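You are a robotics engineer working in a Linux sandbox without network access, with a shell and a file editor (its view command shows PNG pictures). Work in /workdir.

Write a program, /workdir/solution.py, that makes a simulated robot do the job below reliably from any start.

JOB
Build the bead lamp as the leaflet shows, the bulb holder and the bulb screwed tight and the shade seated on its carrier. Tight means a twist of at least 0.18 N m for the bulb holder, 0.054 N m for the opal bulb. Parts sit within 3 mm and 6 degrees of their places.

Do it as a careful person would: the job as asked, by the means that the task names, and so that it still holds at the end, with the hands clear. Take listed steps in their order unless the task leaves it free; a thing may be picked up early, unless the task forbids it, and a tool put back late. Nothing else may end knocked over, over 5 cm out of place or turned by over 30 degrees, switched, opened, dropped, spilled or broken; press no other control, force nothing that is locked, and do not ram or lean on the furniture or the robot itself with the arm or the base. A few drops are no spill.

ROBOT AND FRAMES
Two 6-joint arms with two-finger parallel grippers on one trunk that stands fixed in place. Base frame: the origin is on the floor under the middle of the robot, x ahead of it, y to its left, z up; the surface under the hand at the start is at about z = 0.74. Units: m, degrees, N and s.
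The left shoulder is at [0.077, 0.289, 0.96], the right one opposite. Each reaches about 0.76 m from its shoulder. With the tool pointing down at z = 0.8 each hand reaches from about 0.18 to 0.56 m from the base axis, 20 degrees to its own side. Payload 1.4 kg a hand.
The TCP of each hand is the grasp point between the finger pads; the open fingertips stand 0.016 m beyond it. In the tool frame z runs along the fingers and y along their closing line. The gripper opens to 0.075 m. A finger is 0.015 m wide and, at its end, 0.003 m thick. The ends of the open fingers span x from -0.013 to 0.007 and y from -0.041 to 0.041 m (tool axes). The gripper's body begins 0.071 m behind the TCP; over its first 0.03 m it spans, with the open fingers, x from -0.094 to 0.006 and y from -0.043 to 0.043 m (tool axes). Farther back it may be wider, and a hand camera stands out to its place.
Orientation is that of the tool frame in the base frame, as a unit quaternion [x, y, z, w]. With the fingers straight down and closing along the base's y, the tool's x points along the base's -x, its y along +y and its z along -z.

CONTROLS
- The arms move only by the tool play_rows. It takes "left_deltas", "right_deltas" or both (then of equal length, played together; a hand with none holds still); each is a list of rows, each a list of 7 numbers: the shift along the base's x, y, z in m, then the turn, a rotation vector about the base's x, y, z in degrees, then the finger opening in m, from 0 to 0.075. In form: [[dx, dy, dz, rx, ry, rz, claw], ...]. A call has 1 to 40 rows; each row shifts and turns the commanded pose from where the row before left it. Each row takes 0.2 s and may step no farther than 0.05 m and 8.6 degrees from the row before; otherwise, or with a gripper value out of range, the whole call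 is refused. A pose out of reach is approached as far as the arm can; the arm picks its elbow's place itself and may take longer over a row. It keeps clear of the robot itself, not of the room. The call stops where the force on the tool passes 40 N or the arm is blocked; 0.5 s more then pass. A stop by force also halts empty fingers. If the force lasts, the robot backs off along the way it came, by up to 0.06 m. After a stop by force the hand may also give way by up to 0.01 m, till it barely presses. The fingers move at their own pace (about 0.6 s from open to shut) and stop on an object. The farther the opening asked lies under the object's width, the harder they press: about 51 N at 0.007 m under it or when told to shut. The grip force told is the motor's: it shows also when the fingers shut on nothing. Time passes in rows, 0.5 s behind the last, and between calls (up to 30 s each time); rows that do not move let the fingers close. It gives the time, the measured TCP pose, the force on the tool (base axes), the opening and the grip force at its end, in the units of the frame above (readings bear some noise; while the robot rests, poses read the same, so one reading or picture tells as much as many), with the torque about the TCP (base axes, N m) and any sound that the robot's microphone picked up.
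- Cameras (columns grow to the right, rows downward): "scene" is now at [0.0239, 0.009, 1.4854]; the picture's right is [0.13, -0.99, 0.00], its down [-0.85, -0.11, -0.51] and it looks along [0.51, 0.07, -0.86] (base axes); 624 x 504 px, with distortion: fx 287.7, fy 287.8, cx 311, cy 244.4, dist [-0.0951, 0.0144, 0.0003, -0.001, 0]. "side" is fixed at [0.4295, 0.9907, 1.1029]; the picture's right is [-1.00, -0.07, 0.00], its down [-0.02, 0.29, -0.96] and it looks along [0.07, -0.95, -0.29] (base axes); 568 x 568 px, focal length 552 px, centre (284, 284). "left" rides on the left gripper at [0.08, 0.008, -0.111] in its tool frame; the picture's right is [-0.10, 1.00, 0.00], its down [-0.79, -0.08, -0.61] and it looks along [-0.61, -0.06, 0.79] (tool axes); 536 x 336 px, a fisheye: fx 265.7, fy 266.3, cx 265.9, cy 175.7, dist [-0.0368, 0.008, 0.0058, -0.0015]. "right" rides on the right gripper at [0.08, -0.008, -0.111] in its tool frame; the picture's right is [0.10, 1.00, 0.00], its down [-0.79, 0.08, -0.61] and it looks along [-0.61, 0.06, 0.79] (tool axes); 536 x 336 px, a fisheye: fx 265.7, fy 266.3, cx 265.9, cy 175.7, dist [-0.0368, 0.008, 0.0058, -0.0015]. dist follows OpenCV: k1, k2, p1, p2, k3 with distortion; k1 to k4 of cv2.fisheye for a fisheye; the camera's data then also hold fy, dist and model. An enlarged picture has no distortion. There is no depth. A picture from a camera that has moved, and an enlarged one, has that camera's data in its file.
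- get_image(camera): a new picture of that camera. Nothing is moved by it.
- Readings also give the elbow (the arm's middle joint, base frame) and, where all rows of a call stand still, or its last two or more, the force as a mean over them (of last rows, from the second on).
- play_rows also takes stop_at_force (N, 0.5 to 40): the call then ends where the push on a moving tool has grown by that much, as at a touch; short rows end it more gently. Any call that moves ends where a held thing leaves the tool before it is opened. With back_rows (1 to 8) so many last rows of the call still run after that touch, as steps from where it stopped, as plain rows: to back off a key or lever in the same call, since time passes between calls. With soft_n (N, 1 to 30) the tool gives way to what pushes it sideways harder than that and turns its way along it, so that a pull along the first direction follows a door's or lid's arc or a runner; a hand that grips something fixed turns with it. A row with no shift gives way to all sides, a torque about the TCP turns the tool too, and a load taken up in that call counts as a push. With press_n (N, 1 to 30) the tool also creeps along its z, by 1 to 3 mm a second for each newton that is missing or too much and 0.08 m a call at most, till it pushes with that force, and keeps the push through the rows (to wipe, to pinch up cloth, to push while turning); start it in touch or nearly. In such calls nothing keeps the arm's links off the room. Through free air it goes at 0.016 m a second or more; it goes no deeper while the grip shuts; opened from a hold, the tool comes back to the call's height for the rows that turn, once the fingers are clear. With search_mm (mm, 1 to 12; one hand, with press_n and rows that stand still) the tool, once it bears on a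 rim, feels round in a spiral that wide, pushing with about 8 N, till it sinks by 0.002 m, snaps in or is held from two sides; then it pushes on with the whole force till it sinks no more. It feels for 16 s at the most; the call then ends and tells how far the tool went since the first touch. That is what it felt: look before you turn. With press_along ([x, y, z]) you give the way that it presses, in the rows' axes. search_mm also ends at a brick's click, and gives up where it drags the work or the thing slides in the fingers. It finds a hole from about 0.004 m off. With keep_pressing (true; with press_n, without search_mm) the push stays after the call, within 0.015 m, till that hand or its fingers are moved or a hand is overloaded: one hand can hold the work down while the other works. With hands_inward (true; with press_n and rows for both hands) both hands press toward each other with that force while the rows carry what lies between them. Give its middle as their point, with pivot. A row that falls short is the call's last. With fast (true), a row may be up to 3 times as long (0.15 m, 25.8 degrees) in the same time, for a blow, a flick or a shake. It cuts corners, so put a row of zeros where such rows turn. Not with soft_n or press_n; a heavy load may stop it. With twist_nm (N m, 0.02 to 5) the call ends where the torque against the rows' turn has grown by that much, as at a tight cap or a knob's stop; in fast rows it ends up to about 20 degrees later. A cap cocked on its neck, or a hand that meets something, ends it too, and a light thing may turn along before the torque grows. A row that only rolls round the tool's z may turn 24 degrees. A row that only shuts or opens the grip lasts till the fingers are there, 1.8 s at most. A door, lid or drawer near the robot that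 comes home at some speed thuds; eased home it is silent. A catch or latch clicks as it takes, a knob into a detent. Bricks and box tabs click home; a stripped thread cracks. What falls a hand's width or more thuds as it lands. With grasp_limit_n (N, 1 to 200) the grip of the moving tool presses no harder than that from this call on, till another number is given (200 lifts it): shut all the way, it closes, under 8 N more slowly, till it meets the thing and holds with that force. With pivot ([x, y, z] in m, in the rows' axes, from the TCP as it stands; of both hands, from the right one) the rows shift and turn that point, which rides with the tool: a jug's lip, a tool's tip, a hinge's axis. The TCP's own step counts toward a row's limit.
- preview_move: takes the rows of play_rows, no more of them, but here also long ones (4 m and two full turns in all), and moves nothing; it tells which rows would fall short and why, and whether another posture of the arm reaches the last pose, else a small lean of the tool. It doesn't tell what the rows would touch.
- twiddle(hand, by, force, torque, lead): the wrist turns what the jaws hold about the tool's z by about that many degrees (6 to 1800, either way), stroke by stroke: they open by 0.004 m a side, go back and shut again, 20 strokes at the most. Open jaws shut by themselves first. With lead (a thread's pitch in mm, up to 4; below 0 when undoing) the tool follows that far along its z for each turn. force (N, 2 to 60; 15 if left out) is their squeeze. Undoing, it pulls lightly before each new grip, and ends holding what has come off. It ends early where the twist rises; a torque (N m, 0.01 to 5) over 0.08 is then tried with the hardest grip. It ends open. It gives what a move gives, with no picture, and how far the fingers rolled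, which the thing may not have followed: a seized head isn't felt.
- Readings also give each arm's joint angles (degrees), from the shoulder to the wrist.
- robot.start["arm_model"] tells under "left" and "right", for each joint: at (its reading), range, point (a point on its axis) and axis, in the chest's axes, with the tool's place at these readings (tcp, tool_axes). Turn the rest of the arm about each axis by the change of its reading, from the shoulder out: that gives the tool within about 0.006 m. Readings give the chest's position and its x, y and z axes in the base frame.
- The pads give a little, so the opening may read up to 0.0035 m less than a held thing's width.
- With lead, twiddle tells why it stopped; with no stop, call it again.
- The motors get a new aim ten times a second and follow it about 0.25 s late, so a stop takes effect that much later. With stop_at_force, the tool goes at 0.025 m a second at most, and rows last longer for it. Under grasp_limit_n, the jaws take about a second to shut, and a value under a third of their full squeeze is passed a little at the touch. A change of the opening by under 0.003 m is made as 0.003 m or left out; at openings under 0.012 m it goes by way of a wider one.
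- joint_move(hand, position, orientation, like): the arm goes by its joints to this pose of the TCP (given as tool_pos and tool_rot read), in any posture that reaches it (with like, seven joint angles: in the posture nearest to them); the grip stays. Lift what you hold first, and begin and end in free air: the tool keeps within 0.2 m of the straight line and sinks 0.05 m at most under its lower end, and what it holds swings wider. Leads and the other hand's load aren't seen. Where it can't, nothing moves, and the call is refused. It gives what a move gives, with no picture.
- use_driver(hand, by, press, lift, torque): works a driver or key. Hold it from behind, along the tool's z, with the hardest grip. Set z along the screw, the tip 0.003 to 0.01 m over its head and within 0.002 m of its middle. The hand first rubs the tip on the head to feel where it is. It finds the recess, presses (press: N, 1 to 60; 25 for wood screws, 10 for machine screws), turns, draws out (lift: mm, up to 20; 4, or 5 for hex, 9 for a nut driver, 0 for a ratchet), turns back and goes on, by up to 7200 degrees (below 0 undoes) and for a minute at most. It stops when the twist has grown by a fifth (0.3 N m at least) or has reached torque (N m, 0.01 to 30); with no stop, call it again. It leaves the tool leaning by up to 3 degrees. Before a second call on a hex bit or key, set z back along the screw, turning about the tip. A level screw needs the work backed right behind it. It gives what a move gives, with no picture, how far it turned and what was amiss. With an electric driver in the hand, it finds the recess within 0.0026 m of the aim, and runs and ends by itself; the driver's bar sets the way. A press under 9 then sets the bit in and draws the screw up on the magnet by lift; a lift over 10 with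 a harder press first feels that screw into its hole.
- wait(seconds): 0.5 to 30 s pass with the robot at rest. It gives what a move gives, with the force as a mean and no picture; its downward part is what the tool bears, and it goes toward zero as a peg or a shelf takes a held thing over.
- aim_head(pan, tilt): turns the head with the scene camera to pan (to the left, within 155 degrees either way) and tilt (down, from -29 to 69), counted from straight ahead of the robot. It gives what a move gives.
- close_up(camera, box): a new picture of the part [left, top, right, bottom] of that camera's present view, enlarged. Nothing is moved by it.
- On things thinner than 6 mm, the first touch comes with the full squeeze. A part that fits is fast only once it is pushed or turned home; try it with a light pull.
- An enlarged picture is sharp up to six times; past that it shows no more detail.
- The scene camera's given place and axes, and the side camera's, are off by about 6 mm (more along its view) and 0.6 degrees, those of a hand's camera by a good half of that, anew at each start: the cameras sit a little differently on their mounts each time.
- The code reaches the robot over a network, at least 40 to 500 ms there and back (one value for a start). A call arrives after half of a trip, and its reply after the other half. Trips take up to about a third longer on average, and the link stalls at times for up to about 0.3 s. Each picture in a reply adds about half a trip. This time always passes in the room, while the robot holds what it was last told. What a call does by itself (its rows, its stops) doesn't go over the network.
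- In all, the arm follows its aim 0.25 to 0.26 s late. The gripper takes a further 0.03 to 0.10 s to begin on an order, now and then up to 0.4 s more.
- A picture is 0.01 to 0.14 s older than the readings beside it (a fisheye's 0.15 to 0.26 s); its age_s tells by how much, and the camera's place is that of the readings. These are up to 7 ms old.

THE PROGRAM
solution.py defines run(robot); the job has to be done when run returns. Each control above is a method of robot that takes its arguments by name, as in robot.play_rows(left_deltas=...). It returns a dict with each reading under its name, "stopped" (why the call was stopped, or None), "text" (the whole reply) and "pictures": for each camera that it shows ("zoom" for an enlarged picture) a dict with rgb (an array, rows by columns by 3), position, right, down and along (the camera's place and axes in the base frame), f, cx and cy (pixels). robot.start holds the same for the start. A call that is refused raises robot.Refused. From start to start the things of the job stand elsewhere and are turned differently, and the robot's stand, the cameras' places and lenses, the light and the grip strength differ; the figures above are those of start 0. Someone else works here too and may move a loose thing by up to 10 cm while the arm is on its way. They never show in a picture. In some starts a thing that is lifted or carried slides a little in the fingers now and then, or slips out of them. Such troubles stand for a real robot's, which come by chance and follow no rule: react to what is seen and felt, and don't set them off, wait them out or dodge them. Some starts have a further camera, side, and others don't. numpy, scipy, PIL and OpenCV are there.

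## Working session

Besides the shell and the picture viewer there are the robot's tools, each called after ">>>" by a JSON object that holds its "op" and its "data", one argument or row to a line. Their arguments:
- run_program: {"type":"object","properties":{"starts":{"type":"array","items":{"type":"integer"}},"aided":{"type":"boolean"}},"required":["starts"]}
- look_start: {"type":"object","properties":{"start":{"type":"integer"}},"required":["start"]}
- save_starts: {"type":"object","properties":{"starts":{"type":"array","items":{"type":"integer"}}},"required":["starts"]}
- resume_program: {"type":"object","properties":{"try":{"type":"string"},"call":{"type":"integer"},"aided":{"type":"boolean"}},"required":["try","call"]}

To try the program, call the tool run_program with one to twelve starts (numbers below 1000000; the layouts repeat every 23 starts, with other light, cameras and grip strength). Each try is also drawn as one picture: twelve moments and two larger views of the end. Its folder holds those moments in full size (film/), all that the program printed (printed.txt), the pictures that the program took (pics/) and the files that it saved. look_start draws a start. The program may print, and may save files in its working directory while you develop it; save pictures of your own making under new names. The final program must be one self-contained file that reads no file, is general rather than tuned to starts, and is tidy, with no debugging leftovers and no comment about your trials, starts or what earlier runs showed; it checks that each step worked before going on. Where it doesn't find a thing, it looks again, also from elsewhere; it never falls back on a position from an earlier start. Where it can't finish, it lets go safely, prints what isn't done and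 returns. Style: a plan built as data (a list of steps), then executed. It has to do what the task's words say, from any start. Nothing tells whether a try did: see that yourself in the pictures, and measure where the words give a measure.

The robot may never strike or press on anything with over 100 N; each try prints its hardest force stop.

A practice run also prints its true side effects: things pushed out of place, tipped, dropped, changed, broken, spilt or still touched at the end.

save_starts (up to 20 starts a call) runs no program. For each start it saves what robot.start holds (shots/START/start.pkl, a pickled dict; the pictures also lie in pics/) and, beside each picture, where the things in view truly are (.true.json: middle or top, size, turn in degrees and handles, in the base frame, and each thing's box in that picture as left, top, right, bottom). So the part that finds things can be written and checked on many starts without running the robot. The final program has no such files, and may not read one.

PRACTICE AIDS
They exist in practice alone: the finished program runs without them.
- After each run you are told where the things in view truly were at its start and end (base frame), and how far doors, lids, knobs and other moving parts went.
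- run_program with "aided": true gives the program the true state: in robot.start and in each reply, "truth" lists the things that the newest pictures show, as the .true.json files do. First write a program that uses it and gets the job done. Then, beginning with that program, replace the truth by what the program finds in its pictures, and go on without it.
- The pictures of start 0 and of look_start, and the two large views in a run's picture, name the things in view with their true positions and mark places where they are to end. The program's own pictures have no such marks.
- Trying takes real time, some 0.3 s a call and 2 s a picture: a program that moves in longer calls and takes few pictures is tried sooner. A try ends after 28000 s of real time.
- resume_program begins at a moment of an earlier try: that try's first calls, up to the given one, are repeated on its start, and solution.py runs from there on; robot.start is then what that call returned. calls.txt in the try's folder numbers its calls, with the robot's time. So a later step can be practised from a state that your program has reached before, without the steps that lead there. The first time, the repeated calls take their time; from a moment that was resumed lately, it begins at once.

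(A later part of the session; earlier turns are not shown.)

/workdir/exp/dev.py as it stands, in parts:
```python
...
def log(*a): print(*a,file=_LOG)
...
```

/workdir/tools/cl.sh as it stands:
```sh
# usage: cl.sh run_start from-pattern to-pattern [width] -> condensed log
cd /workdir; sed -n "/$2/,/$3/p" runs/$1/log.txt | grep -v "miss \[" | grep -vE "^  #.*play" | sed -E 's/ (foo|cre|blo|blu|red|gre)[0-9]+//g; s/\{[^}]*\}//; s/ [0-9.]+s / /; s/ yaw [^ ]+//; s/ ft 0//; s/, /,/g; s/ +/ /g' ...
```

>>> {"op": "run_program", "data": {
  "starts": [6,11,12,14,15,16,17,18,19,20,22,36],
  "aided": true
}}

```text
start 6: the program ran to its end; ended at 1240 s after 694 calls; force stops 0; side effects: none; picture: runs/027_start6/film.png
truly, at the start (base frame, m): weighted lamp foot middle [0.45, 0.12, 0.825], turned -90.0 degrees; blue lamp bead middle [0.288, 0.27, 0.759], turned 71.0 degrees; cream lamp bead middle [0.404, 0.233, 0.756], turned -7.0 degrees; red lamp bead middle [0.564, 0.26, 0.754], turned -97.0 degrees; green lamp bead middle [0.327, 0.068, 0.752], turned -104.0 degrees; brass shade carrier middle [0.4, 0.512, 0.748], turned -142.0 degrees; coiled rope shade middle [0.562, -0.247, 0.806], turned 131.0 degrees; bulb holder middle [0.582, 0.069, 0.753], turned -178.0 degrees; opal bulb middle [0.556, -0.062, 0.757], turned 22.0 degrees; drilled bulb block middle [0.47, -0.03, 0.751], turned -90.0 degrees
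truly, at the end (base frame, m): weighted lamp foot middle [0.293, -0.114, 0.825], turned -142.0 degrees; blue lamp bead middle [0.293, -0.114, 0.781], turned 61.0 degrees; cream lamp bead middle [0.293, -0.114, 0.816], turned -42.0 degrees; red lamp bead middle [0.293, -0.114, 0.847], turned -171.0 degrees; green lamp bead middle [0.293, -0.113, 0.874], turned -131.0 degrees; brass shade carrier middle [0.293, -0.114, 0.894], turned 155.0 degrees; coiled rope shade middle [0.293, -0.114, 0.955], turned 166.0 degrees; bulb holder middle [0.293, -0.114, 0.923], turned 68.0 degrees; opal bulb middle [0.293, -0.114, 0.962], turned 118.0 degrees
TROUBLE t=180 the cream has turned in the fingers @ thread>enter>see_over_lamp
TROUBLE t=219 the cream is not where it was @ thread>hover>fetch>take
TROUBLE t=1148 the shade sits askew @ cover
The lamp is built.

start 11: the program ran to its end; ended at 1007 s after 632 calls; force stops 0; side effects: none; picture: runs/027_start11/film.png
truly, at the start (base frame, m): weighted lamp foot middle [0.475, 0.134, 0.825], turned -179.0 degrees; blue lamp bead middle [0.277, 0.019, 0.759], turned 154.0 degrees; cream lamp bead middle [0.5, 0.265, 0.756], turned -10.0 degrees; red lamp bead middle [0.348, 0.211, 0.754], turned -18.0 degrees; green lamp bead middle [0.28, 0.36, 0.752], turned 148.0 degrees; brass shade carrier middle [0.447, 0.473, 0.748], turned 66.0 degrees; coiled rope shade middle [0.355, -0.337, 0.806], turned 130.0 degrees; bulb holder middle [0.387, -0.042, 0.753], turned -77.0 degrees; opal bulb middle [0.619, -0.059, 0.757], turned -70.0 degrees; drilled bulb block middle [0.47, -0.08, 0.751], turned -90.0 degrees
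truly, at the end (base frame, m): weighted lamp foot middle [0.293, -0.136, 0.825], turned 146.0 degrees; blue lamp bead middle [0.293, -0.136, 0.781], turned 103.0 degrees; cream lamp bead middle [0.293, -0.136, 0.816], turned -73.0 degrees; red lamp bead middle [0.293, -0.137, 0.847], turned -48.0 degrees; green lamp bead middle [0.293, -0.136, 0.874], turned 13.0 degrees; brass shade carrier middle [0.292, -0.136, 0.894], turned -34.0 degrees; coiled rope shade middle [0.292, -0.137, 0.955], turned 105.0 degrees; bulb holder middle [0.293, -0.136, 0.923], turned -143.0 degrees; opal bulb middle [0.293, -0.136, 0.962], turned 113.0 degrees
TROUBLE t=357 the carrier slipped out of the fingers @ thread>hover>travel>follow>follow>play
The lamp is built.

start 12: the program ran to its end; ended at 970 s after 583 calls; force stops 0; side effects: none; picture: runs/027_start12/film.png
truly, at the start (base frame, m): weighted lamp foot middle [0.446, 0.134, 0.825], turned -90.0 degrees; blue lamp bead middle [0.466, 0.277, 0.759], turned 60.0 degrees; cream lamp bead middle [0.46, 0.375, 0.756], turned 54.0 degrees; red lamp bead middle [0.643, 0.214, 0.754], turned -174.0 degrees; green lamp bead middle [0.316, 0.163, 0.752], turned -145.0 degrees; brass shade carrier middle [0.539, 0.569, 0.748], turned -58.0 degrees; coiled rope shade middle [0.499, -0.184, 0.806], turned -85.0 degrees; bulb holder middle [0.559, 0.216, 0.753], turned -37.0 degrees; opal bulb middle [0.67, 0.081, 0.757], turned 72.0 degrees; drilled bulb block middle [0.52, 0.02, 0.751], turned -90.0 degrees
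truly, at the end (base frame, m): weighted lamp foot middle [0.329, -0.058, 0.825], turned -139.0 degrees; blue lamp bead middle [0.329, -0.059, 0.781], turned -4.0 degrees; cream lamp bead middle [0.329, -0.058, 0.816], turned -20.0 degrees; red lamp bead middle [0.329, -0.058, 0.847], turned 138.0 degrees; green lamp bead middle [0.329, -0.058, 0.874], turned 179.0 degrees; brass shade carrier middle [0.329, -0.058, 0.894], turned -124.0 degrees; coiled rope shade middle [0.33, -0.057, 0.955], turned -59.0 degrees; bulb holder middle [0.329, -0.058, 0.923], turned -3.0 degrees; opal bulb middle [0.329, -0.058, 0.962], turned 111.0 degrees
TROUBLE t=124 the cream has slid to the fingertips @ thread>hover>fetch>take
The lamp is built.

start 14: the program ran to its end; ended at 1227 s after 647 calls; force stops 0; side effects: none; picture: runs/027_start14/film.png
truly, at the start (base frame, m): weighted lamp foot middle [0.5, 0.12, 0.825], turned -90.0 degrees; blue lamp bead middle [0.331, 0.313, 0.759], turned -30.0 degrees; cream lamp bead middle [0.543, 0.309, 0.756], turned -61.0 degrees; red lamp bead middle [0.438, 0.229, 0.754], turned 82.0 degrees; green lamp bead middle [0.677, 0.235, 0.752], turned -174.0 degrees; brass shade carrier middle [0.461, 0.565, 0.748], turned -139.0 degrees; coiled rope shade middle [0.428, -0.191, 0.806], turned -176.0 degrees; bulb holder middle [0.41, -0.01, 0.753], turned 28.0 degrees; opal bulb middle [0.64, 0.03, 0.757], turned 49.0 degrees; drilled bulb block middle [0.52, -0.03, 0.751], turned -90.0 degrees
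truly, at the end (base frame, m): weighted lamp foot middle [0.334, 0.097, 0.825], turned -110.0 degrees; blue lamp bead middle [0.334, 0.097, 0.781], turned -79.0 degrees; cream lamp bead middle [0.334, 0.096, 0.816], turned -94.0 degrees; red lamp bead middle [0.334, 0.097, 0.847], turned 64.0 degrees; green lamp bead middle [0.334, 0.097, 0.874], turned 146.0 degrees; brass shade carrier middle [0.335, 0.097, 0.894], turned -167.0 degrees; coiled rope shade middle [0.335, 0.098, 0.955], turned -163.0 degrees; bulb holder middle [0.334, 0.097, 0.923], turned 77.0 degrees; opal bulb middle [0.334, 0.097, 0.962], turned 107.0 degrees
TROUBLE t=1109 the shade sits askew @ cover
The lamp is built.

start 15: the program ran to its end; ended at 1056 s after 658 calls; force stops 0; side effects: none; picture: runs/027_start15/film.png
truly, at the start (base frame, m): weighted lamp foot middle [0.305, -0.124, 0.825], turned 96.0 degrees; blue lamp bead middle [0.398, 0.149, 0.759], turned 19.0 degrees; cream lamp bead middle [0.425, 0.256, 0.756], turned 30.0 degrees; red lamp bead middle [0.538, 0.093, 0.754], turned -107.0 degrees; green lamp bead middle [0.275, 0.22, 0.752], turned 133.0 degrees; brass shade carrier middle [0.375, 0.438, 0.748], turned -108.0 degrees; coiled rope shade middle [0.493, -0.354, 0.806], turned 19.0 degrees; bulb holder middle [0.341, 0.012, 0.753], turned 70.0 degrees; opal bulb middle [0.507, -0.018, 0.757], turned 157.0 degrees; drilled bulb block middle [0.47, -0.13, 0.751], turned -90.0 degrees
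truly, at the end (base frame, m): weighted lamp foot middle [0.305, -0.126, 0.825], turned 94.0 degrees; blue lamp bead middle [0.305, -0.126, 0.781], turned -12.0 degrees; cream lamp bead middle [0.305, -0.125, 0.816], turned -32.0 degrees; red lamp bead middle [0.305, -0.126, 0.847], turned -142.0 degrees; green lamp bead middle [0.305, -0.126, 0.874], turned 87.0 degrees; brass shade carrier middle [0.305, -0.126, 0.894], turned 148.0 degrees; coiled rope shade middle [0.306, -0.127, 0.955], turned 62.0 degrees; bulb holder middle [0.305, -0.126, 0.923], turned 80.0 degrees; opal bulb middle [0.305, -0.126, 0.962], turned 174.0 degrees
The lamp is built.

start 16: the program ran to its end; ended at 1000 s after 591 calls; force stops 0; side effects: none; picture: runs/027_start16/film.png
truly, at the start (base frame, m): weighted lamp foot middle [0.537, 0.055, 0.825], turned -123.0 degrees; blue lamp bead middle [0.362, 0.14, 0.759], turned -105.0 degrees; cream lamp bead middle [0.429, -0.205, 0.756], turned 61.0 degrees; red lamp bead middle [0.445, 0.213, 0.754], turned 84.0 degrees; green lamp bead middle [0.342, 0.056, 0.752], turned -24.0 degrees; brass shade carrier middle [0.503, 0.366, 0.748], turned -91.0 degrees; coiled rope shade middle [0.482, -0.377, 0.806], turned -144.0 degrees; bulb holder middle [0.317, -0.038, 0.753], turned -124.0 degrees; opal bulb middle [0.531, -0.112, 0.764], turned 141.0 degrees; drilled bulb block middle [0.561, -0.148, 0.751], turned -125.0 degrees
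truly, at the end (base frame, m): weighted lamp foot middle [0.337, -0.098, 0.825], turned -176.0 degrees; blue lamp bead middle [0.337, -0.097, 0.781], turned -159.0 degrees; cream lamp bead middle [0.337, -0.098, 0.816], turned 52.0 degrees; red lamp bead middle [0.337, -0.098, 0.847], turned 17.0 degrees; green lamp bead middle [0.337, -0.098, 0.874], turned -77.0 degrees; brass shade carrier middle [0.337, -0.098, 0.894], turned 158.0 degrees; coiled rope shade middle [0.338, -0.098, 0.955], turned -97.0 degrees; bulb holder middle [0.337, -0.098, 0.923], turned 4.0 degrees; opal bulb middle [0.337, -0.098, 0.962], turned -177.0 degrees
TROUBLE t=279 the green is not where it was @ thread>hover>fetch>take
The lamp is built.

start 17: the program ran to its end; ended at 993 s after 558 calls; force stops 0; side effects: none; picture: runs/027_start17/film.png
truly, at the start (base frame, m): weighted lamp foot middle [0.291, -0.116, 0.825], turned 162.0 degrees; blue lamp bead middle [0.304, 0.031, 0.759], turned -4.0 degrees; cream lamp bead middle [0.394, 0.077, 0.756], turned -128.0 degrees; red lamp bead middle [0.222, 0.075, 0.754], turned 86.0 degrees; green lamp bead middle [0.478, -0.115, 0.752], turned 104.0 degrees; brass shade carrier middle [0.422, 0.317, 0.748], turned -160.0 degrees; coiled rope shade middle [0.424, -0.458, 0.806], turned 115.0 degrees; bulb holder middle [0.427, -0.013, 0.753], turned 178.0 degrees; opal bulb middle [0.58, -0.198, 0.757], turned -14.0 degrees; drilled bulb block middle [0.42, -0.28, 0.751], turned -90.0 degrees
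truly, at the end (base frame, m): weighted lamp foot middle [0.295, -0.115, 0.825], turned 148.0 degrees; blue lamp bead middle [0.295, -0.114, 0.781], turned -33.0 degrees; cream lamp bead middle [0.295, -0.114, 0.816], turned -141.0 degrees; red lamp bead middle [0.295, -0.115, 0.847], turned 40.0 degrees; green lamp bead middle [0.295, -0.115, 0.874], turned 106.0 degrees; brass shade carrier middle [0.295, -0.115, 0.894], turned 136.0 degrees; coiled rope shade middle [0.295, -0.115, 0.955], turned -174.0 degrees; bulb holder middle [0.295, -0.115, 0.923], turned -15.0 degrees; opal bulb middle [0.295, -0.115, 0.962], turned -67.0 degrees; drilled bulb block middle [0.42, -0.28, 0.751], turned -90.0 degrees
The lamp is built.

start 18: the program ran to its end; ended at 252 s after 176 calls; force stops 0; side effects: bl cream is still touched; picture: runs/027_start18/film.png
truly, at the start (base frame, m): weighted lamp foot middle [0.467, 0.113, 0.825], turned -85.0 degrees; blue lamp bead middle [0.308, 0.101, 0.759], turned -130.0 degrees; cream lamp bead middle [0.584, 0.15, 0.756], turned -174.0 degrees; red lamp bead middle [0.349, 0.206, 0.754], turned 18.0 degrees; green lamp bead middle [0.431, -0.07, 0.752], turned 72.0 degrees; brass shade carrier middle [0.411, 0.467, 0.748], turned 32.0 degrees; coiled rope shade middle [0.555, -0.233, 0.806], turned 79.0 degrees; bulb holder middle [0.328, -0.08, 0.753], turned 67.0 degrees; opal bulb middle [0.626, -0.018, 0.757], turned 50.0 degrees; leaflet middle [0.672, 0.444, 0.873], turned -90.0 degrees
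truly, at the end (base frame, m): weighted lamp foot middle [0.334, 0.093, 0.825], turned -100.0 degrees; blue lamp bead middle [0.334, 0.093, 0.781], turned -115.0 degrees; cream lamp bead middle [0.155, 0.45, 1.002], turned -109.0 degrees; red lamp bead middle [0.349, 0.206, 0.754], turned 18.0 degrees; green lamp bead middle [0.431, -0.07, 0.752], turned 72.0 degrees; brass shade carrier middle [0.411, 0.467, 0.748], turned 32.0 degrees; coiled rope shade middle [0.555, -0.233, 0.806], turned 79.0 degrees; bulb holder middle [0.328, -0.08, 0.753], turned 67.0 degrees; opal bulb middle [0.626, -0.018, 0.757], turned 50.0 degrees
TROUBLE t=230 the cream doesn't show in the fingers @ thread>enter>see_over_lamp>see_held
TROUBLE t=244 there is no place to put the cream down @ recover>free_hand>set_aside
TROUBLE t=245 there is no place to put the cream down @ recover>free_hand>set_aside
Given up. Not done: thread the cream bead, thread the red bead, thread the green bead, put on the shade carrier, screw on the bulb holder, screw in the bulb, seat the shade.
TROUBLE t=246 there is no place to put the cream down @ free_hand>set_aside
TROUBLE t=247 there is no place to put the cream down @ free_hand>set_aside

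start 19: the program ran to its end; ended at 1006 s after 612 calls; force stops 0; side effects: none; picture: runs/027_start19/film.png
truly, at the start (base frame, m): weighted lamp foot middle [0.487, 0.048, 0.825], turned 28.0 degrees; blue lamp bead middle [0.269, 0.14, 0.759], turned 157.0 degrees; cream lamp bead middle [0.309, 0.317, 0.756], turned 81.0 degrees; red lamp bead middle [0.37, 0.181, 0.754], turned -72.0 degrees; green lamp bead middle [0.528, 0.198, 0.752], turned 53.0 degrees; brass shade carrier middle [0.376, 0.504, 0.748], turned 53.0 degrees; coiled rope shade middle [0.265, -0.199, 0.806], turned -6.0 degrees; bulb holder middle [0.308, -0.053, 0.753], turned 32.0 degrees; opal bulb middle [0.554, -0.14, 0.757], turned 152.0 degrees; drilled bulb block middle [0.47, -0.13, 0.751], turned -90.0 degrees
truly, at the end (base frame, m): weighted lamp foot middle [0.295, 0.018, 0.825], turned -19.0 degrees; blue lamp bead middle [0.295, 0.018, 0.781], turned 124.0 degrees; cream lamp bead middle [0.295, 0.018, 0.816], turned 3.0 degrees; red lamp bead middle [0.295, 0.017, 0.847], turned -122.0 degrees; green lamp bead middle [0.295, 0.018, 0.874], turned 1.0 degrees; brass shade carrier middle [0.295, 0.018, 0.894], turned -32.0 degrees; coiled rope shade middle [0.295, 0.018, 0.955], turned -19.0 degrees; bulb holder middle [0.295, 0.018, 0.923], turned -101.0 degrees; opal bulb middle [0.295, 0.018, 0.962], turned -112.0 degrees
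TROUBLE t=69 the foot is not where it was @ stand>bring>fetch>take
The lamp is built.

start 20: the program ran to its end; ended at 1065 s after 663 calls; force stops 0; side effects: none; picture: runs/027_start20/film.png
truly, at the start (base frame, m): weighted lamp foot middle [0.424, 0.224, 0.825], turned 112.0 degrees; blue lamp bead middle [0.275, 0.094, 0.759], turned 114.0 degrees; cream lamp bead middle [0.524, 0.069, 0.756], turned -146.0 degrees; red lamp bead middle [0.576, 0.153, 0.754], turned -39.0 degrees; green lamp bead middle [0.581, 0.249, 0.752], turned -51.0 degrees; brass shade carrier middle [0.495, 0.59, 0.748], turned -46.0 degrees; coiled rope shade middle [0.44, -0.261, 0.806], turned -55.0 degrees; bulb holder middle [0.355, 0.039, 0.753], turned -52.0 degrees; opal bulb middle [0.386, -0.053, 0.757], turned 64.0 degrees; drilled bulb block middle [0.47, -0.03, 0.751], turned -90.0 degrees
truly, at the end (base frame, m): weighted lamp foot middle [0.297, -0.123, 0.825], turned 51.0 degrees; blue lamp bead middle [0.297, -0.123, 0.781], turned 23.0 degrees; cream lamp bead middle [0.297, -0.123, 0.816], turned 172.0 degrees; red lamp bead middle [0.297, -0.123, 0.847], turned -98.0 degrees; green lamp bead middle [0.297, -0.123, 0.874], turned -117.0 degrees; brass shade carrier middle [0.297, -0.123, 0.894], turned -105.0 degrees; coiled rope shade middle [0.299, -0.124, 0.955], turned -17.0 degrees; bulb holder middle [0.297, -0.123, 0.923], turned -166.0 degrees; opal bulb middle [0.297, -0.123, 0.962], turned -89.0 degrees
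TROUBLE t=118 the blue slipped out of the fingers @ thread>hover>travel>follow>follow>play
The lamp is built.

start 22: the program ran to its end; ended at 1190 s after 660 calls; force stops 0; side effects: none; picture: runs/027_start22/film.png
truly, at the start (base frame, m): weighted lamp foot middle [0.465, 0.106, 0.825], turned 92.0 degrees; blue lamp bead middle [0.345, 0.25, 0.759], turned -114.0 degrees; cream lamp bead middle [0.645, 0.134, 0.756], turned 52.0 degrees; red lamp bead middle [0.309, 0.064, 0.754], turned 171.0 degrees; green lamp bead middle [0.308, -0.055, 0.752], turned 91.0 degrees; brass shade carrier middle [0.444, 0.471, 0.748], turned 23.0 degrees; coiled rope shade middle [0.654, -0.247, 0.806], turned 102.0 degrees; bulb holder middle [0.354, -0.173, 0.753], turned -176.0 degrees; opal bulb middle [0.622, 0.029, 0.757], turned 32.0 degrees; drilled bulb block middle [0.52, -0.08, 0.751], turned -90.0 degrees
truly, at the end (base frame, m): weighted lamp foot middle [0.379, 0.091, 0.825], turned 74.0 degrees; blue lamp bead middle [0.379, 0.091, 0.781], turned -145.0 degrees; cream lamp bead middle [0.379, 0.09, 0.816], turned 19.0 degrees; red lamp bead middle [0.38, 0.09, 0.847], turned 175.0 degrees; green lamp bead middle [0.379, 0.091, 0.874], turned 102.0 degrees; brass shade carrier middle [0.379, 0.09, 0.894], turned -108.0 degrees; coiled rope shade middle [0.38, 0.09, 0.955], turned 152.0 degrees; bulb holder middle [0.379, 0.091, 0.923], turned 167.0 degrees; opal bulb middle [0.379, 0.091, 0.962], turned 91.0 degrees
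TROUBLE t=68 the foot is not where it was @ stand>bring>fetch>take
TROUBLE t=224 the red slipped out of the fingers @ thread>hover>fetch>take>move>follow>follow>play
The lamp is built.

start 36: the program ran to its end; ended at 1202 s after 780 calls; force stops 0; side effects: none; picture: runs/027_start36/film.png
truly, at the start (base frame, m): weighted lamp foot middle [0.518, 0.062, 0.825], turned -5.0 degrees; blue lamp bead middle [0.642, 0.109, 0.759], turned 100.0 degrees; cream lamp bead middle [0.389, 0.167, 0.756], turned 113.0 degrees; red lamp bead middle [0.418, 0.26, 0.754], turned 13.0 degrees; green lamp bead middle [0.715, 0.001, 0.752], turned 125.0 degrees; brass shade carrier middle [0.503, 0.472, 0.748], turned 62.0 degrees; coiled rope shade middle [0.567, -0.372, 0.806], turned -42.0 degrees; bulb holder middle [0.374, 0.059, 0.753], turned 155.0 degrees; opal bulb middle [0.383, -0.093, 0.757], turned 119.0 degrees; drilled bulb block middle [0.57, -0.18, 0.751], turned -90.0 degrees
truly, at the end (base frame, m): weighted lamp foot middle [0.382, -0.112, 0.825], turned -21.0 degrees; blue lamp bead middle [0.382, -0.111, 0.781], turned 54.0 degrees; cream lamp bead middle [0.382, -0.111, 0.816], turned 84.0 degrees; red lamp bead middle [0.382, -0.112, 0.847], turned -32.0 degrees; green lamp bead middle [0.382, -0.112, 0.874], turned 97.0 degrees; brass shade carrier middle [0.382, -0.112, 0.894], turned -17.0 degrees; coiled rope shade middle [0.383, -0.112, 0.955], turned -15.0 degrees; bulb holder middle [0.382, -0.112, 0.923], turned 75.0 degrees; opal bulb middle [0.382, -0.112, 0.962], turned 164.0 degrees
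TROUBLE t=829 the left arm was stopped on its way: stopped in row 28 (left hand): the arm was blocked (arm nea
The lamp is built.
```

```bash
cd /workdir; cp -r src /tmp/src1; sh tools/cl.sh 027_start18 "SAVED cream" "recover" 230; sh tools/cl.sh 027_start6 "SAVED cream" "STEP cream" 230 | head -32
```

```text
SAVED cream 92
>> take left cream 
look20 l [-0.3,-0.5,0.5,-0.1,0.0,-0.1] sha100 bul74 | blu off [-0.0,-0.0] lev 22.0 tilt 0.0 ERR [0.0,0.0,-0.0] tilt 0
look21 l [-0.0,-0.2,-0.5,-0.0,-0.0,-0.0] bul92 | blu off [-0.0,-0.0] lev 22.0 tilt 0.0 ERR [0.0,0.0,-0.0] tilt 0
look22 l [-0.2,-0.2,-0.0,-0.0,0.0,-0.0] bul89 grip [1.4,1.6,-2.4,-0.1,0.9,-0.0] 
>> call_watcher left 
look23 l [0.2,0.4,0.1,0.1,-0.0,0.0] r [0.3,-0.7,0.1,-0.1,-0.0,0.0] car39 bul71 hol95 sha99 grip [-1.3,-0.1,2.3,0.1,-0.4,-0.1] | cre off [1.5,1.3] lev 196.4 tilt 0.6 ERR [-0.6,0.4,-0.1] tilt 1
look24 l [0.2,0.2,0.2,-0.0,-0.0,0.1] r [0.0,-0.0,-0.2,-0.0,0.0,0.0] car29 bul70 hol91 sha99 grip [0.0,-0.1,-0.0,0.1,0.3,-0.1] | cre off [-0.2,0.6] lev 181.9 tilt 0.5 ERR [-0.0,-0.5,0.2] tilt 0
>> enter 
>> align 
look25 l [0.1,0.2,0.1,0.0,0.0,0.0] r [-0.1,-0.0,-0.1,-0.0,-0.0,0.0] car27 bul74 hol86 sha99 grip [0.0,-0.0,0.0,0.0,0.3,-0.0] | cre off [-0.7,-0.1] lev 174.5 tilt 0.3 ERR [0.3,-0.2,0.7] tilt 1
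look26 l [0.2,0.0,0.6,-0.1,-0.0,0.0] r [-0.0,-0.1,-0.1,-0.0,0.0,0.0] car25 bul72 hol91 sha99 grip [0.0,0.0,0.0,0.0,-0.0,-0.0] | cre off [-0.7,0.3] lev 175.2 tilt 0.5 ERR [0.2,-0.6,0.4] tilt 2
look27 l [0.1,0.3,0.1,0.0,0.0,0.0] r [-0.0,0.0,-0.1,-0.0,0.0,-0.0] car12 bul67 hol86 sha99 grip [-0.2,-0.0,0.2,-0.1,0.0,0.0] | cre off [0.1,-0.1] lev 174.0 tilt 0.0 ERR [0.1,-0.1,0.2] tilt 1
look28 l [0.2,0.4,0.4,-0.0,-0.0,-0.0] r [0.0,-0.1,-0.1,-0.0,-0.0,0.0] car12 bul74 hol85 sha99 grip [2.9,-0.2,-2.3,0.7,12.6,-0.6] | cre off [0.9,-0.5] lev 167.9 tilt 11.2 ERR [-0.2,0.2,0.7] tilt 10
look29 l [0.9,1.1,0.8,-0.0,-0.1,0.2] r [-0.0,-0.1,-0.0,-0.0,0.0,0.0] car12 bul89 hol83 sha98 grip [2.6,-0.2,-5.7,0.1,21.2,-0.1] | cre off [1.4,-0.0] lev 167.9 tilt 18.9 ERR [-0.9,-0.7,1.1] tilt 21
look30 l [0.3,0.2,0.0,0.0,-0.1,-0.1] r [0.0,-0.0,-0.0,-0.0,0.0,0.0] car29 bul84 hol90 sha97 grip [0.2,-0.3,0.0,0.4,1.1,-0.8] | cre off [0.8,-1.2] lev 181.7 tilt 20.0 ERR [-0.2,0.2,1.7] tilt 21
>> align 
look31 l [0.8,0.5,-0.1,-0.0,-0.1,0.1] r [0.0,-0.0,0.0,-0.0,0.0,0.0] car18 bul81 hol91 sha97 grip [1.0,0.7,-1.2,-0.7,6.0,1.7] | cre off [-1.1,1.7] lev 176.0 tilt 6.5 ERR [-0.9,0.3,0.9] tilt 2
look32 l [0.4,-0.1,-0.2,0.0,0.0,-0.1] r [0.0,-0.1,-0.0,-0.0,-0.0,0.0] car27 bul84 hol91 sha96 grip [-0.6,-0.8,0.9,0.8,-5.5,-2.7] | cre off [-0.4,0.3] lev 175.9 tilt 0.8 ERR [-0.1,0.4,0.9] tilt 2
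look33 l [0.2,0.5,0.0,0.1,-0.1,0.0] r [0.0,-0.0,0.0,-0.0,0.0,0.0] car18 bul83 hol93 sha94 grip [0.0,0.8,0.0,-1.1,0.0,2.5] | cre off [-0.9,0.7] lev 155.5 tilt 2.6 ERR [-1.2,0.1,0.9] tilt 1
look34 l [0.0,0.1,-0.0,0.0,-0.0,-0.0] r [0.0,-0.0,0.0,0.0,0.0,0.0] car18 bul84 hol93 sha94 grip [-0.0,-0.0,0.0,0.0,-0.0,0.0] | cre off [-1.0,0.7] lev 155.5 tilt 2.6 ERR [-0.3,0.1,1.8] tilt 1
TROUBLE t=230 the cream doesn't show in the fingers @ thread>enter>see_over_lamp>see_held
>> recover 
SAVED cream 70
>> take left cream 
look14 l [-0.9,-0.2,-0.9,-0.0,0.1,-0.1] sha100 car74 | blu off [-0.0,0.0] lev 22.0 tilt 0.0 ERR [-1.0,-0.0,0.0] tilt 0
look15 l [-0.4,-0.4,-0.0,-0.2,0.0,-0.1] sha100 car77 | blu off [-0.0,0.0] lev 22.0 tilt 0.0 ERR [-1.0,-0.0,0.0] tilt 0
look16 l [-0.2,-0.1,0.1,-0.0,-0.0,-0.1] bul57 sha98 car77 grip [-0.0,0.7,-0.8,-0.1,0.1,0.0] 
>> call_watcher left 
look17 l [1.2,-1.0,-0.1,0.0,0.1,-0.0] r [0.6,0.4,-0.7,0.0,0.0,-0.1] bul78 hol71 sha96 car33 grip [-0.2,-0.0,0.7,0.0,0.2,-0.0] | cre off [2.1,-2.8] lev 197.9 tilt 0.1 ERR [-0.9,0.2,0.4] tilt 0
look18 l [0.3,-0.5,-0.2,-0.0,-0.1,0.0] r [-0.1,0.4,-0.1,-0.0,0.0,-0.0] bul82 hol69 sha97 car56 grip [-0.5,-0.1,0.3,0.2,-1.0,-0.1] | cre off [0.0,1.1] lev 175.9 tilt 0.3 ERR [0.0,-0.8,0.2] tilt 0
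>> enter 
>> align 
look19 l [0.4,0.3,0.6,0.0,-0.0,0.0] r [-0.0,0.1,-0.2,0.0,0.0,0.0] bul82 hol66 sha96 car55 grip [0.1,0.0,-0.3,0.0,0.1,-0.1] | cre off [0.3,0.4] lev 174.7 tilt 0.1 ERR [-0.7,-0.6,-0.1] tilt 1
look20 l [0.5,-0.2,0.3,-0.1,-0.0,-0.1] r [0.1,0.1,-0.2,0.0,0.0,0.0] bul80 hol71 sha95 car54 grip [6.6,-0.5,-6.0,1.5,31.0,-1.2] | cre off [0.7,0.3] lev 165.7 tilt 29.2 ERR [-0.8,-0.4,-0.3] tilt 29
TROUBLE t=180 the cream has turned in the fingers @ thread>enter>see_over_lamp
>> recover 
>> free_hand right
>> free_hand left
>> put_down left 
look21 l [0.6,0.7,0.0,-0.1,-0.0,0.1] bul80 hol79 sha100 grip [0.6,-0.0,-0.7,-0.1,0.5,0.0] 
look22 l [-0.1,0.1,0.4,-0.1,0.0,-0.0] bul85 hol79 sha95 | blu off [-0.0,0.0] lev 22.0 tilt 0.0 ERR [-1.0,-0.0,0.0] tilt 0
SURVEY 2 front 0.210 0.8s
>> take left cream 
look23 l [-0.7,-0.3,-0.6,-0.1,0.2,0.0] bul69 hol88 sha96 | blu off [-0.0,0.0] lev 22.0 tilt 0.0 ERR [-1.0,-0.0,0.0] tilt 0
TROUBLE t=219 the cream is not where it was @ thread>hover>fetch>take
>> recover 
>> free_hand right
>> free_hand left
SURVEY 3 front 0.210 2.0s
>> take left cream 
look24 l [-0.1,-0.2,-0.4,-0.1,0.0,0.2] bul77 hol70 | blu off [0.0,-0.1] lev 22.4 tilt 0.1 ERR [-1.0,-0.1,0.3] tilt 0
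look25 l [-0.1,-0.3,-0.0,-0.0,-0.0,0.0] bul75 hol84 | blu off [0.0,-0.0] lev 22.1 tilt 0.0 ERR [-0.9,-0.0,0.0] tilt 0
look26 l [0.0,0.4,-0.4,0.0,0.0,0.1] bul89 sha100 grip [0.6,0.3,-0.5,-0.2,-0.1,0.1] 
>> call_watcher left 
```

```bash
cd /workdir; cat > tools/offers.py <<'E'
import re,glob,sys,collections
for name in 'blu cre red gre car hol bul'.split():
  out=[]
  for f in sorted(g for a in sys.argv[1:] for g in glob.glob('/workdir/runs/%s_*/log.txt'%a)):
    seq=None
    for l in open(f):
        if l.startswith('>> enter'): seq=[]
        elif seq is not None:
            if l.startswith('>> align'): seq.append('|')
            elif l.startswith('look') and '| ' in l:
                m=re.search(r'\| (\w+) off \[(.*?), (.*?)\] lev (\S+) tilt (\S+)',l);seq.append((m[1],float(m[4]),float(m[5])))
            elif l.startswith(('>>','TROUBLE')):
                S=[s for s in seq if s!='|']
                if S and S[0][0]==name:
                    meet=204 if name=='bul' else 170
                    out.append(f.split('/')[-2][9:]+':'+''.join('|' if s=='|' else '.' if s[1]>meet+1 else ' %.0f'%s[1]+('/%.0f'%s[2] if s[2]>4 else '') for s in seq))
                seq=None
  print(name,' ; '.join(out))
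E
python3 tools/offers.py 026 027
```

```text
blu 1:|... 154 ; 10:|. 156 ; 25:|.. 160 ; 3:|. 157 ; 30:|. 157 ; 36:|. 157 ; 4:|.... 158 ; 44:|. 156 ; 11:|. 157 ; 12:|. 157 ; 14:|. 154 ; 15:|.. 159 ; 16:|.. 159 ; 17:|. 156 ; 18:|.. 158 ; 19:|. 154 ; 20:|.. 159 ; 22:|. 156 ; 36:|. 160 ; 6:|. 157
cre 1:|. 160 ; 10:|.... 157 ; 25:|. 167 155 ; 3:|. 158 ; 30:|. 156 ; 36:|. 159/11 ; 4:|. 159 ; 44:|. 157 ; 11:|.. 167/14 169/6.|. 159 ; 12:|.. 154 ; 14:|. 158 ; 15:| 170 169 168/15.|.. 162 ; 16:|. 158 ; 17:|.. 156 ; 18:|... 168/11 168/19.|.. 156 156 ; 19:|. 158 ; 20:|. 159 ; 22:|. 155 ; 36:|. 158 ; 6:|. 166/29 ; 6:|. 162
red 1:|. 158 ; 10:|. 159 ; 25:|.. 168 166/6.|.. 159 ; 3:|.. 160 ; 30:|. 157 ; 36:|....|....|.. 160 154 164|..... 168/17.|.....|... 158 ; 4:|... 154 ; 44:|. 156 ; 11:|.. 158 ; 12:|. 157 ; 14:|. 156 ; 15:|.... 160 ; 16:|. 159 ; 17:|... 156 ; 19:|. 156 ; 20:|... 160 ; 22:|. 157 ; 36:|. 158 ; 6:|.. 166 153
gre 1:|. 157 ; 10:|... 156 ; 25:|. 157 ; 3:|. 156 ; 30:|. 160 ; 4:|.... 158 ; 44:|. 157 ; 11:|.... 158 ; 12:|. 156 ; 14:|. 166 148 ; 15:|. 156 ; 16:|.. 156 ; 17:|. 156 ; 19:|.. 155 ; 20:|.. 169 166/11.|... 160 ; 22:|.... 158 ; 36:|.... 168 166/6.|... 162 ; 6:|. 156
car 1:|. 161 ; 10:|.... 160 ; 25:|. 162 ; 3:|... 158 ; 30:|. 157 ; 4:|.... 170 155 ; 44:|. 157 ; 11:|. 160 ; 12:|. 157 ; 14:|.. 158 ; 15:|. 159 ; 16:|. 157 ; 17:|. 157 ; 19:|. 155 ; 20:|. 160 ; 22:|... 169/17..|.. 156 ; 36:|. 158 ; 6:|. 158
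hol 1:|. 166 ; 10:|.... 166 ; 25:|. 170 170.|. 168 ; 3:|. 167 ; 30:|. 166 ; 4:|. 166 ; 44:|.... 169 170.|.. 166 ; 11:|. 166 ; 12:|.. 167 ; 14:|.. 166 ; 15:|. 169 170.|... 166 ; 16:|. 166 ; 17:|. 166 ; 19:|.. 166 ; 20:|. 167 ; 22:|. 166 ; 36:|... 169 169.|. 166 ; 6:|. 166
bul 1:|... 197 ; 10:|.. 193 ; 10:|.... 203 196 ; 25:|. 196 ; 3:|. 197 ; 30:|. 195 ; 4:|. 197 ; 44:|. 196 ; 11:|. 196 ; 12:|. 196 ; 14:|. 196 ; 15:|. 196 ; 16:|.. 196 ; 17:|. 195 ; 19:|. 196 ; 20:|. 196 ; 22:|.... 195 ; 36:|.... 198 ; 6:|. 196
```

```bash
cd /workdir; rm -f view/a.png; python3 tools/relook.py 027_start18:29,31,32,33 027_start6:20; python3 tools/relook.py 027_start18:29,31,32,33 027_start6:20 >/dev/null
```

```text
027_start18 29 cre 0.45 grip [ 2.6 -0.2 -5.7  0.1 21.2 -0.1] err [-0.9 -0.7  1.1] tilt 18.9/21 3.1s
027_start18 31 cre 0.40 grip [ 1.   0.7 -1.2 -0.7  6.   1.7] err [-0.9  0.3  0.9] tilt 6.5/2 2.7s
027_start18 32 cre 0.51 grip [-0.6 -0.8  0.9  0.8 -5.5 -2.7] err [-0.1  0.4  0.9] tilt 0.8/2 2.8s
027_start18 33 cre 0.35 grip [ 0.   0.8  0.  -1.1  0.   2.5] err [-1.2  0.1  0.9] tilt 2.6/1 2.9s
027_start6 20 cre 0.68 grip [ 6.6 -0.5 -6.   1.5 31.  -1.2] err [-0.8 -0.4 -0.3] tilt 29.2/29 3.1s
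```

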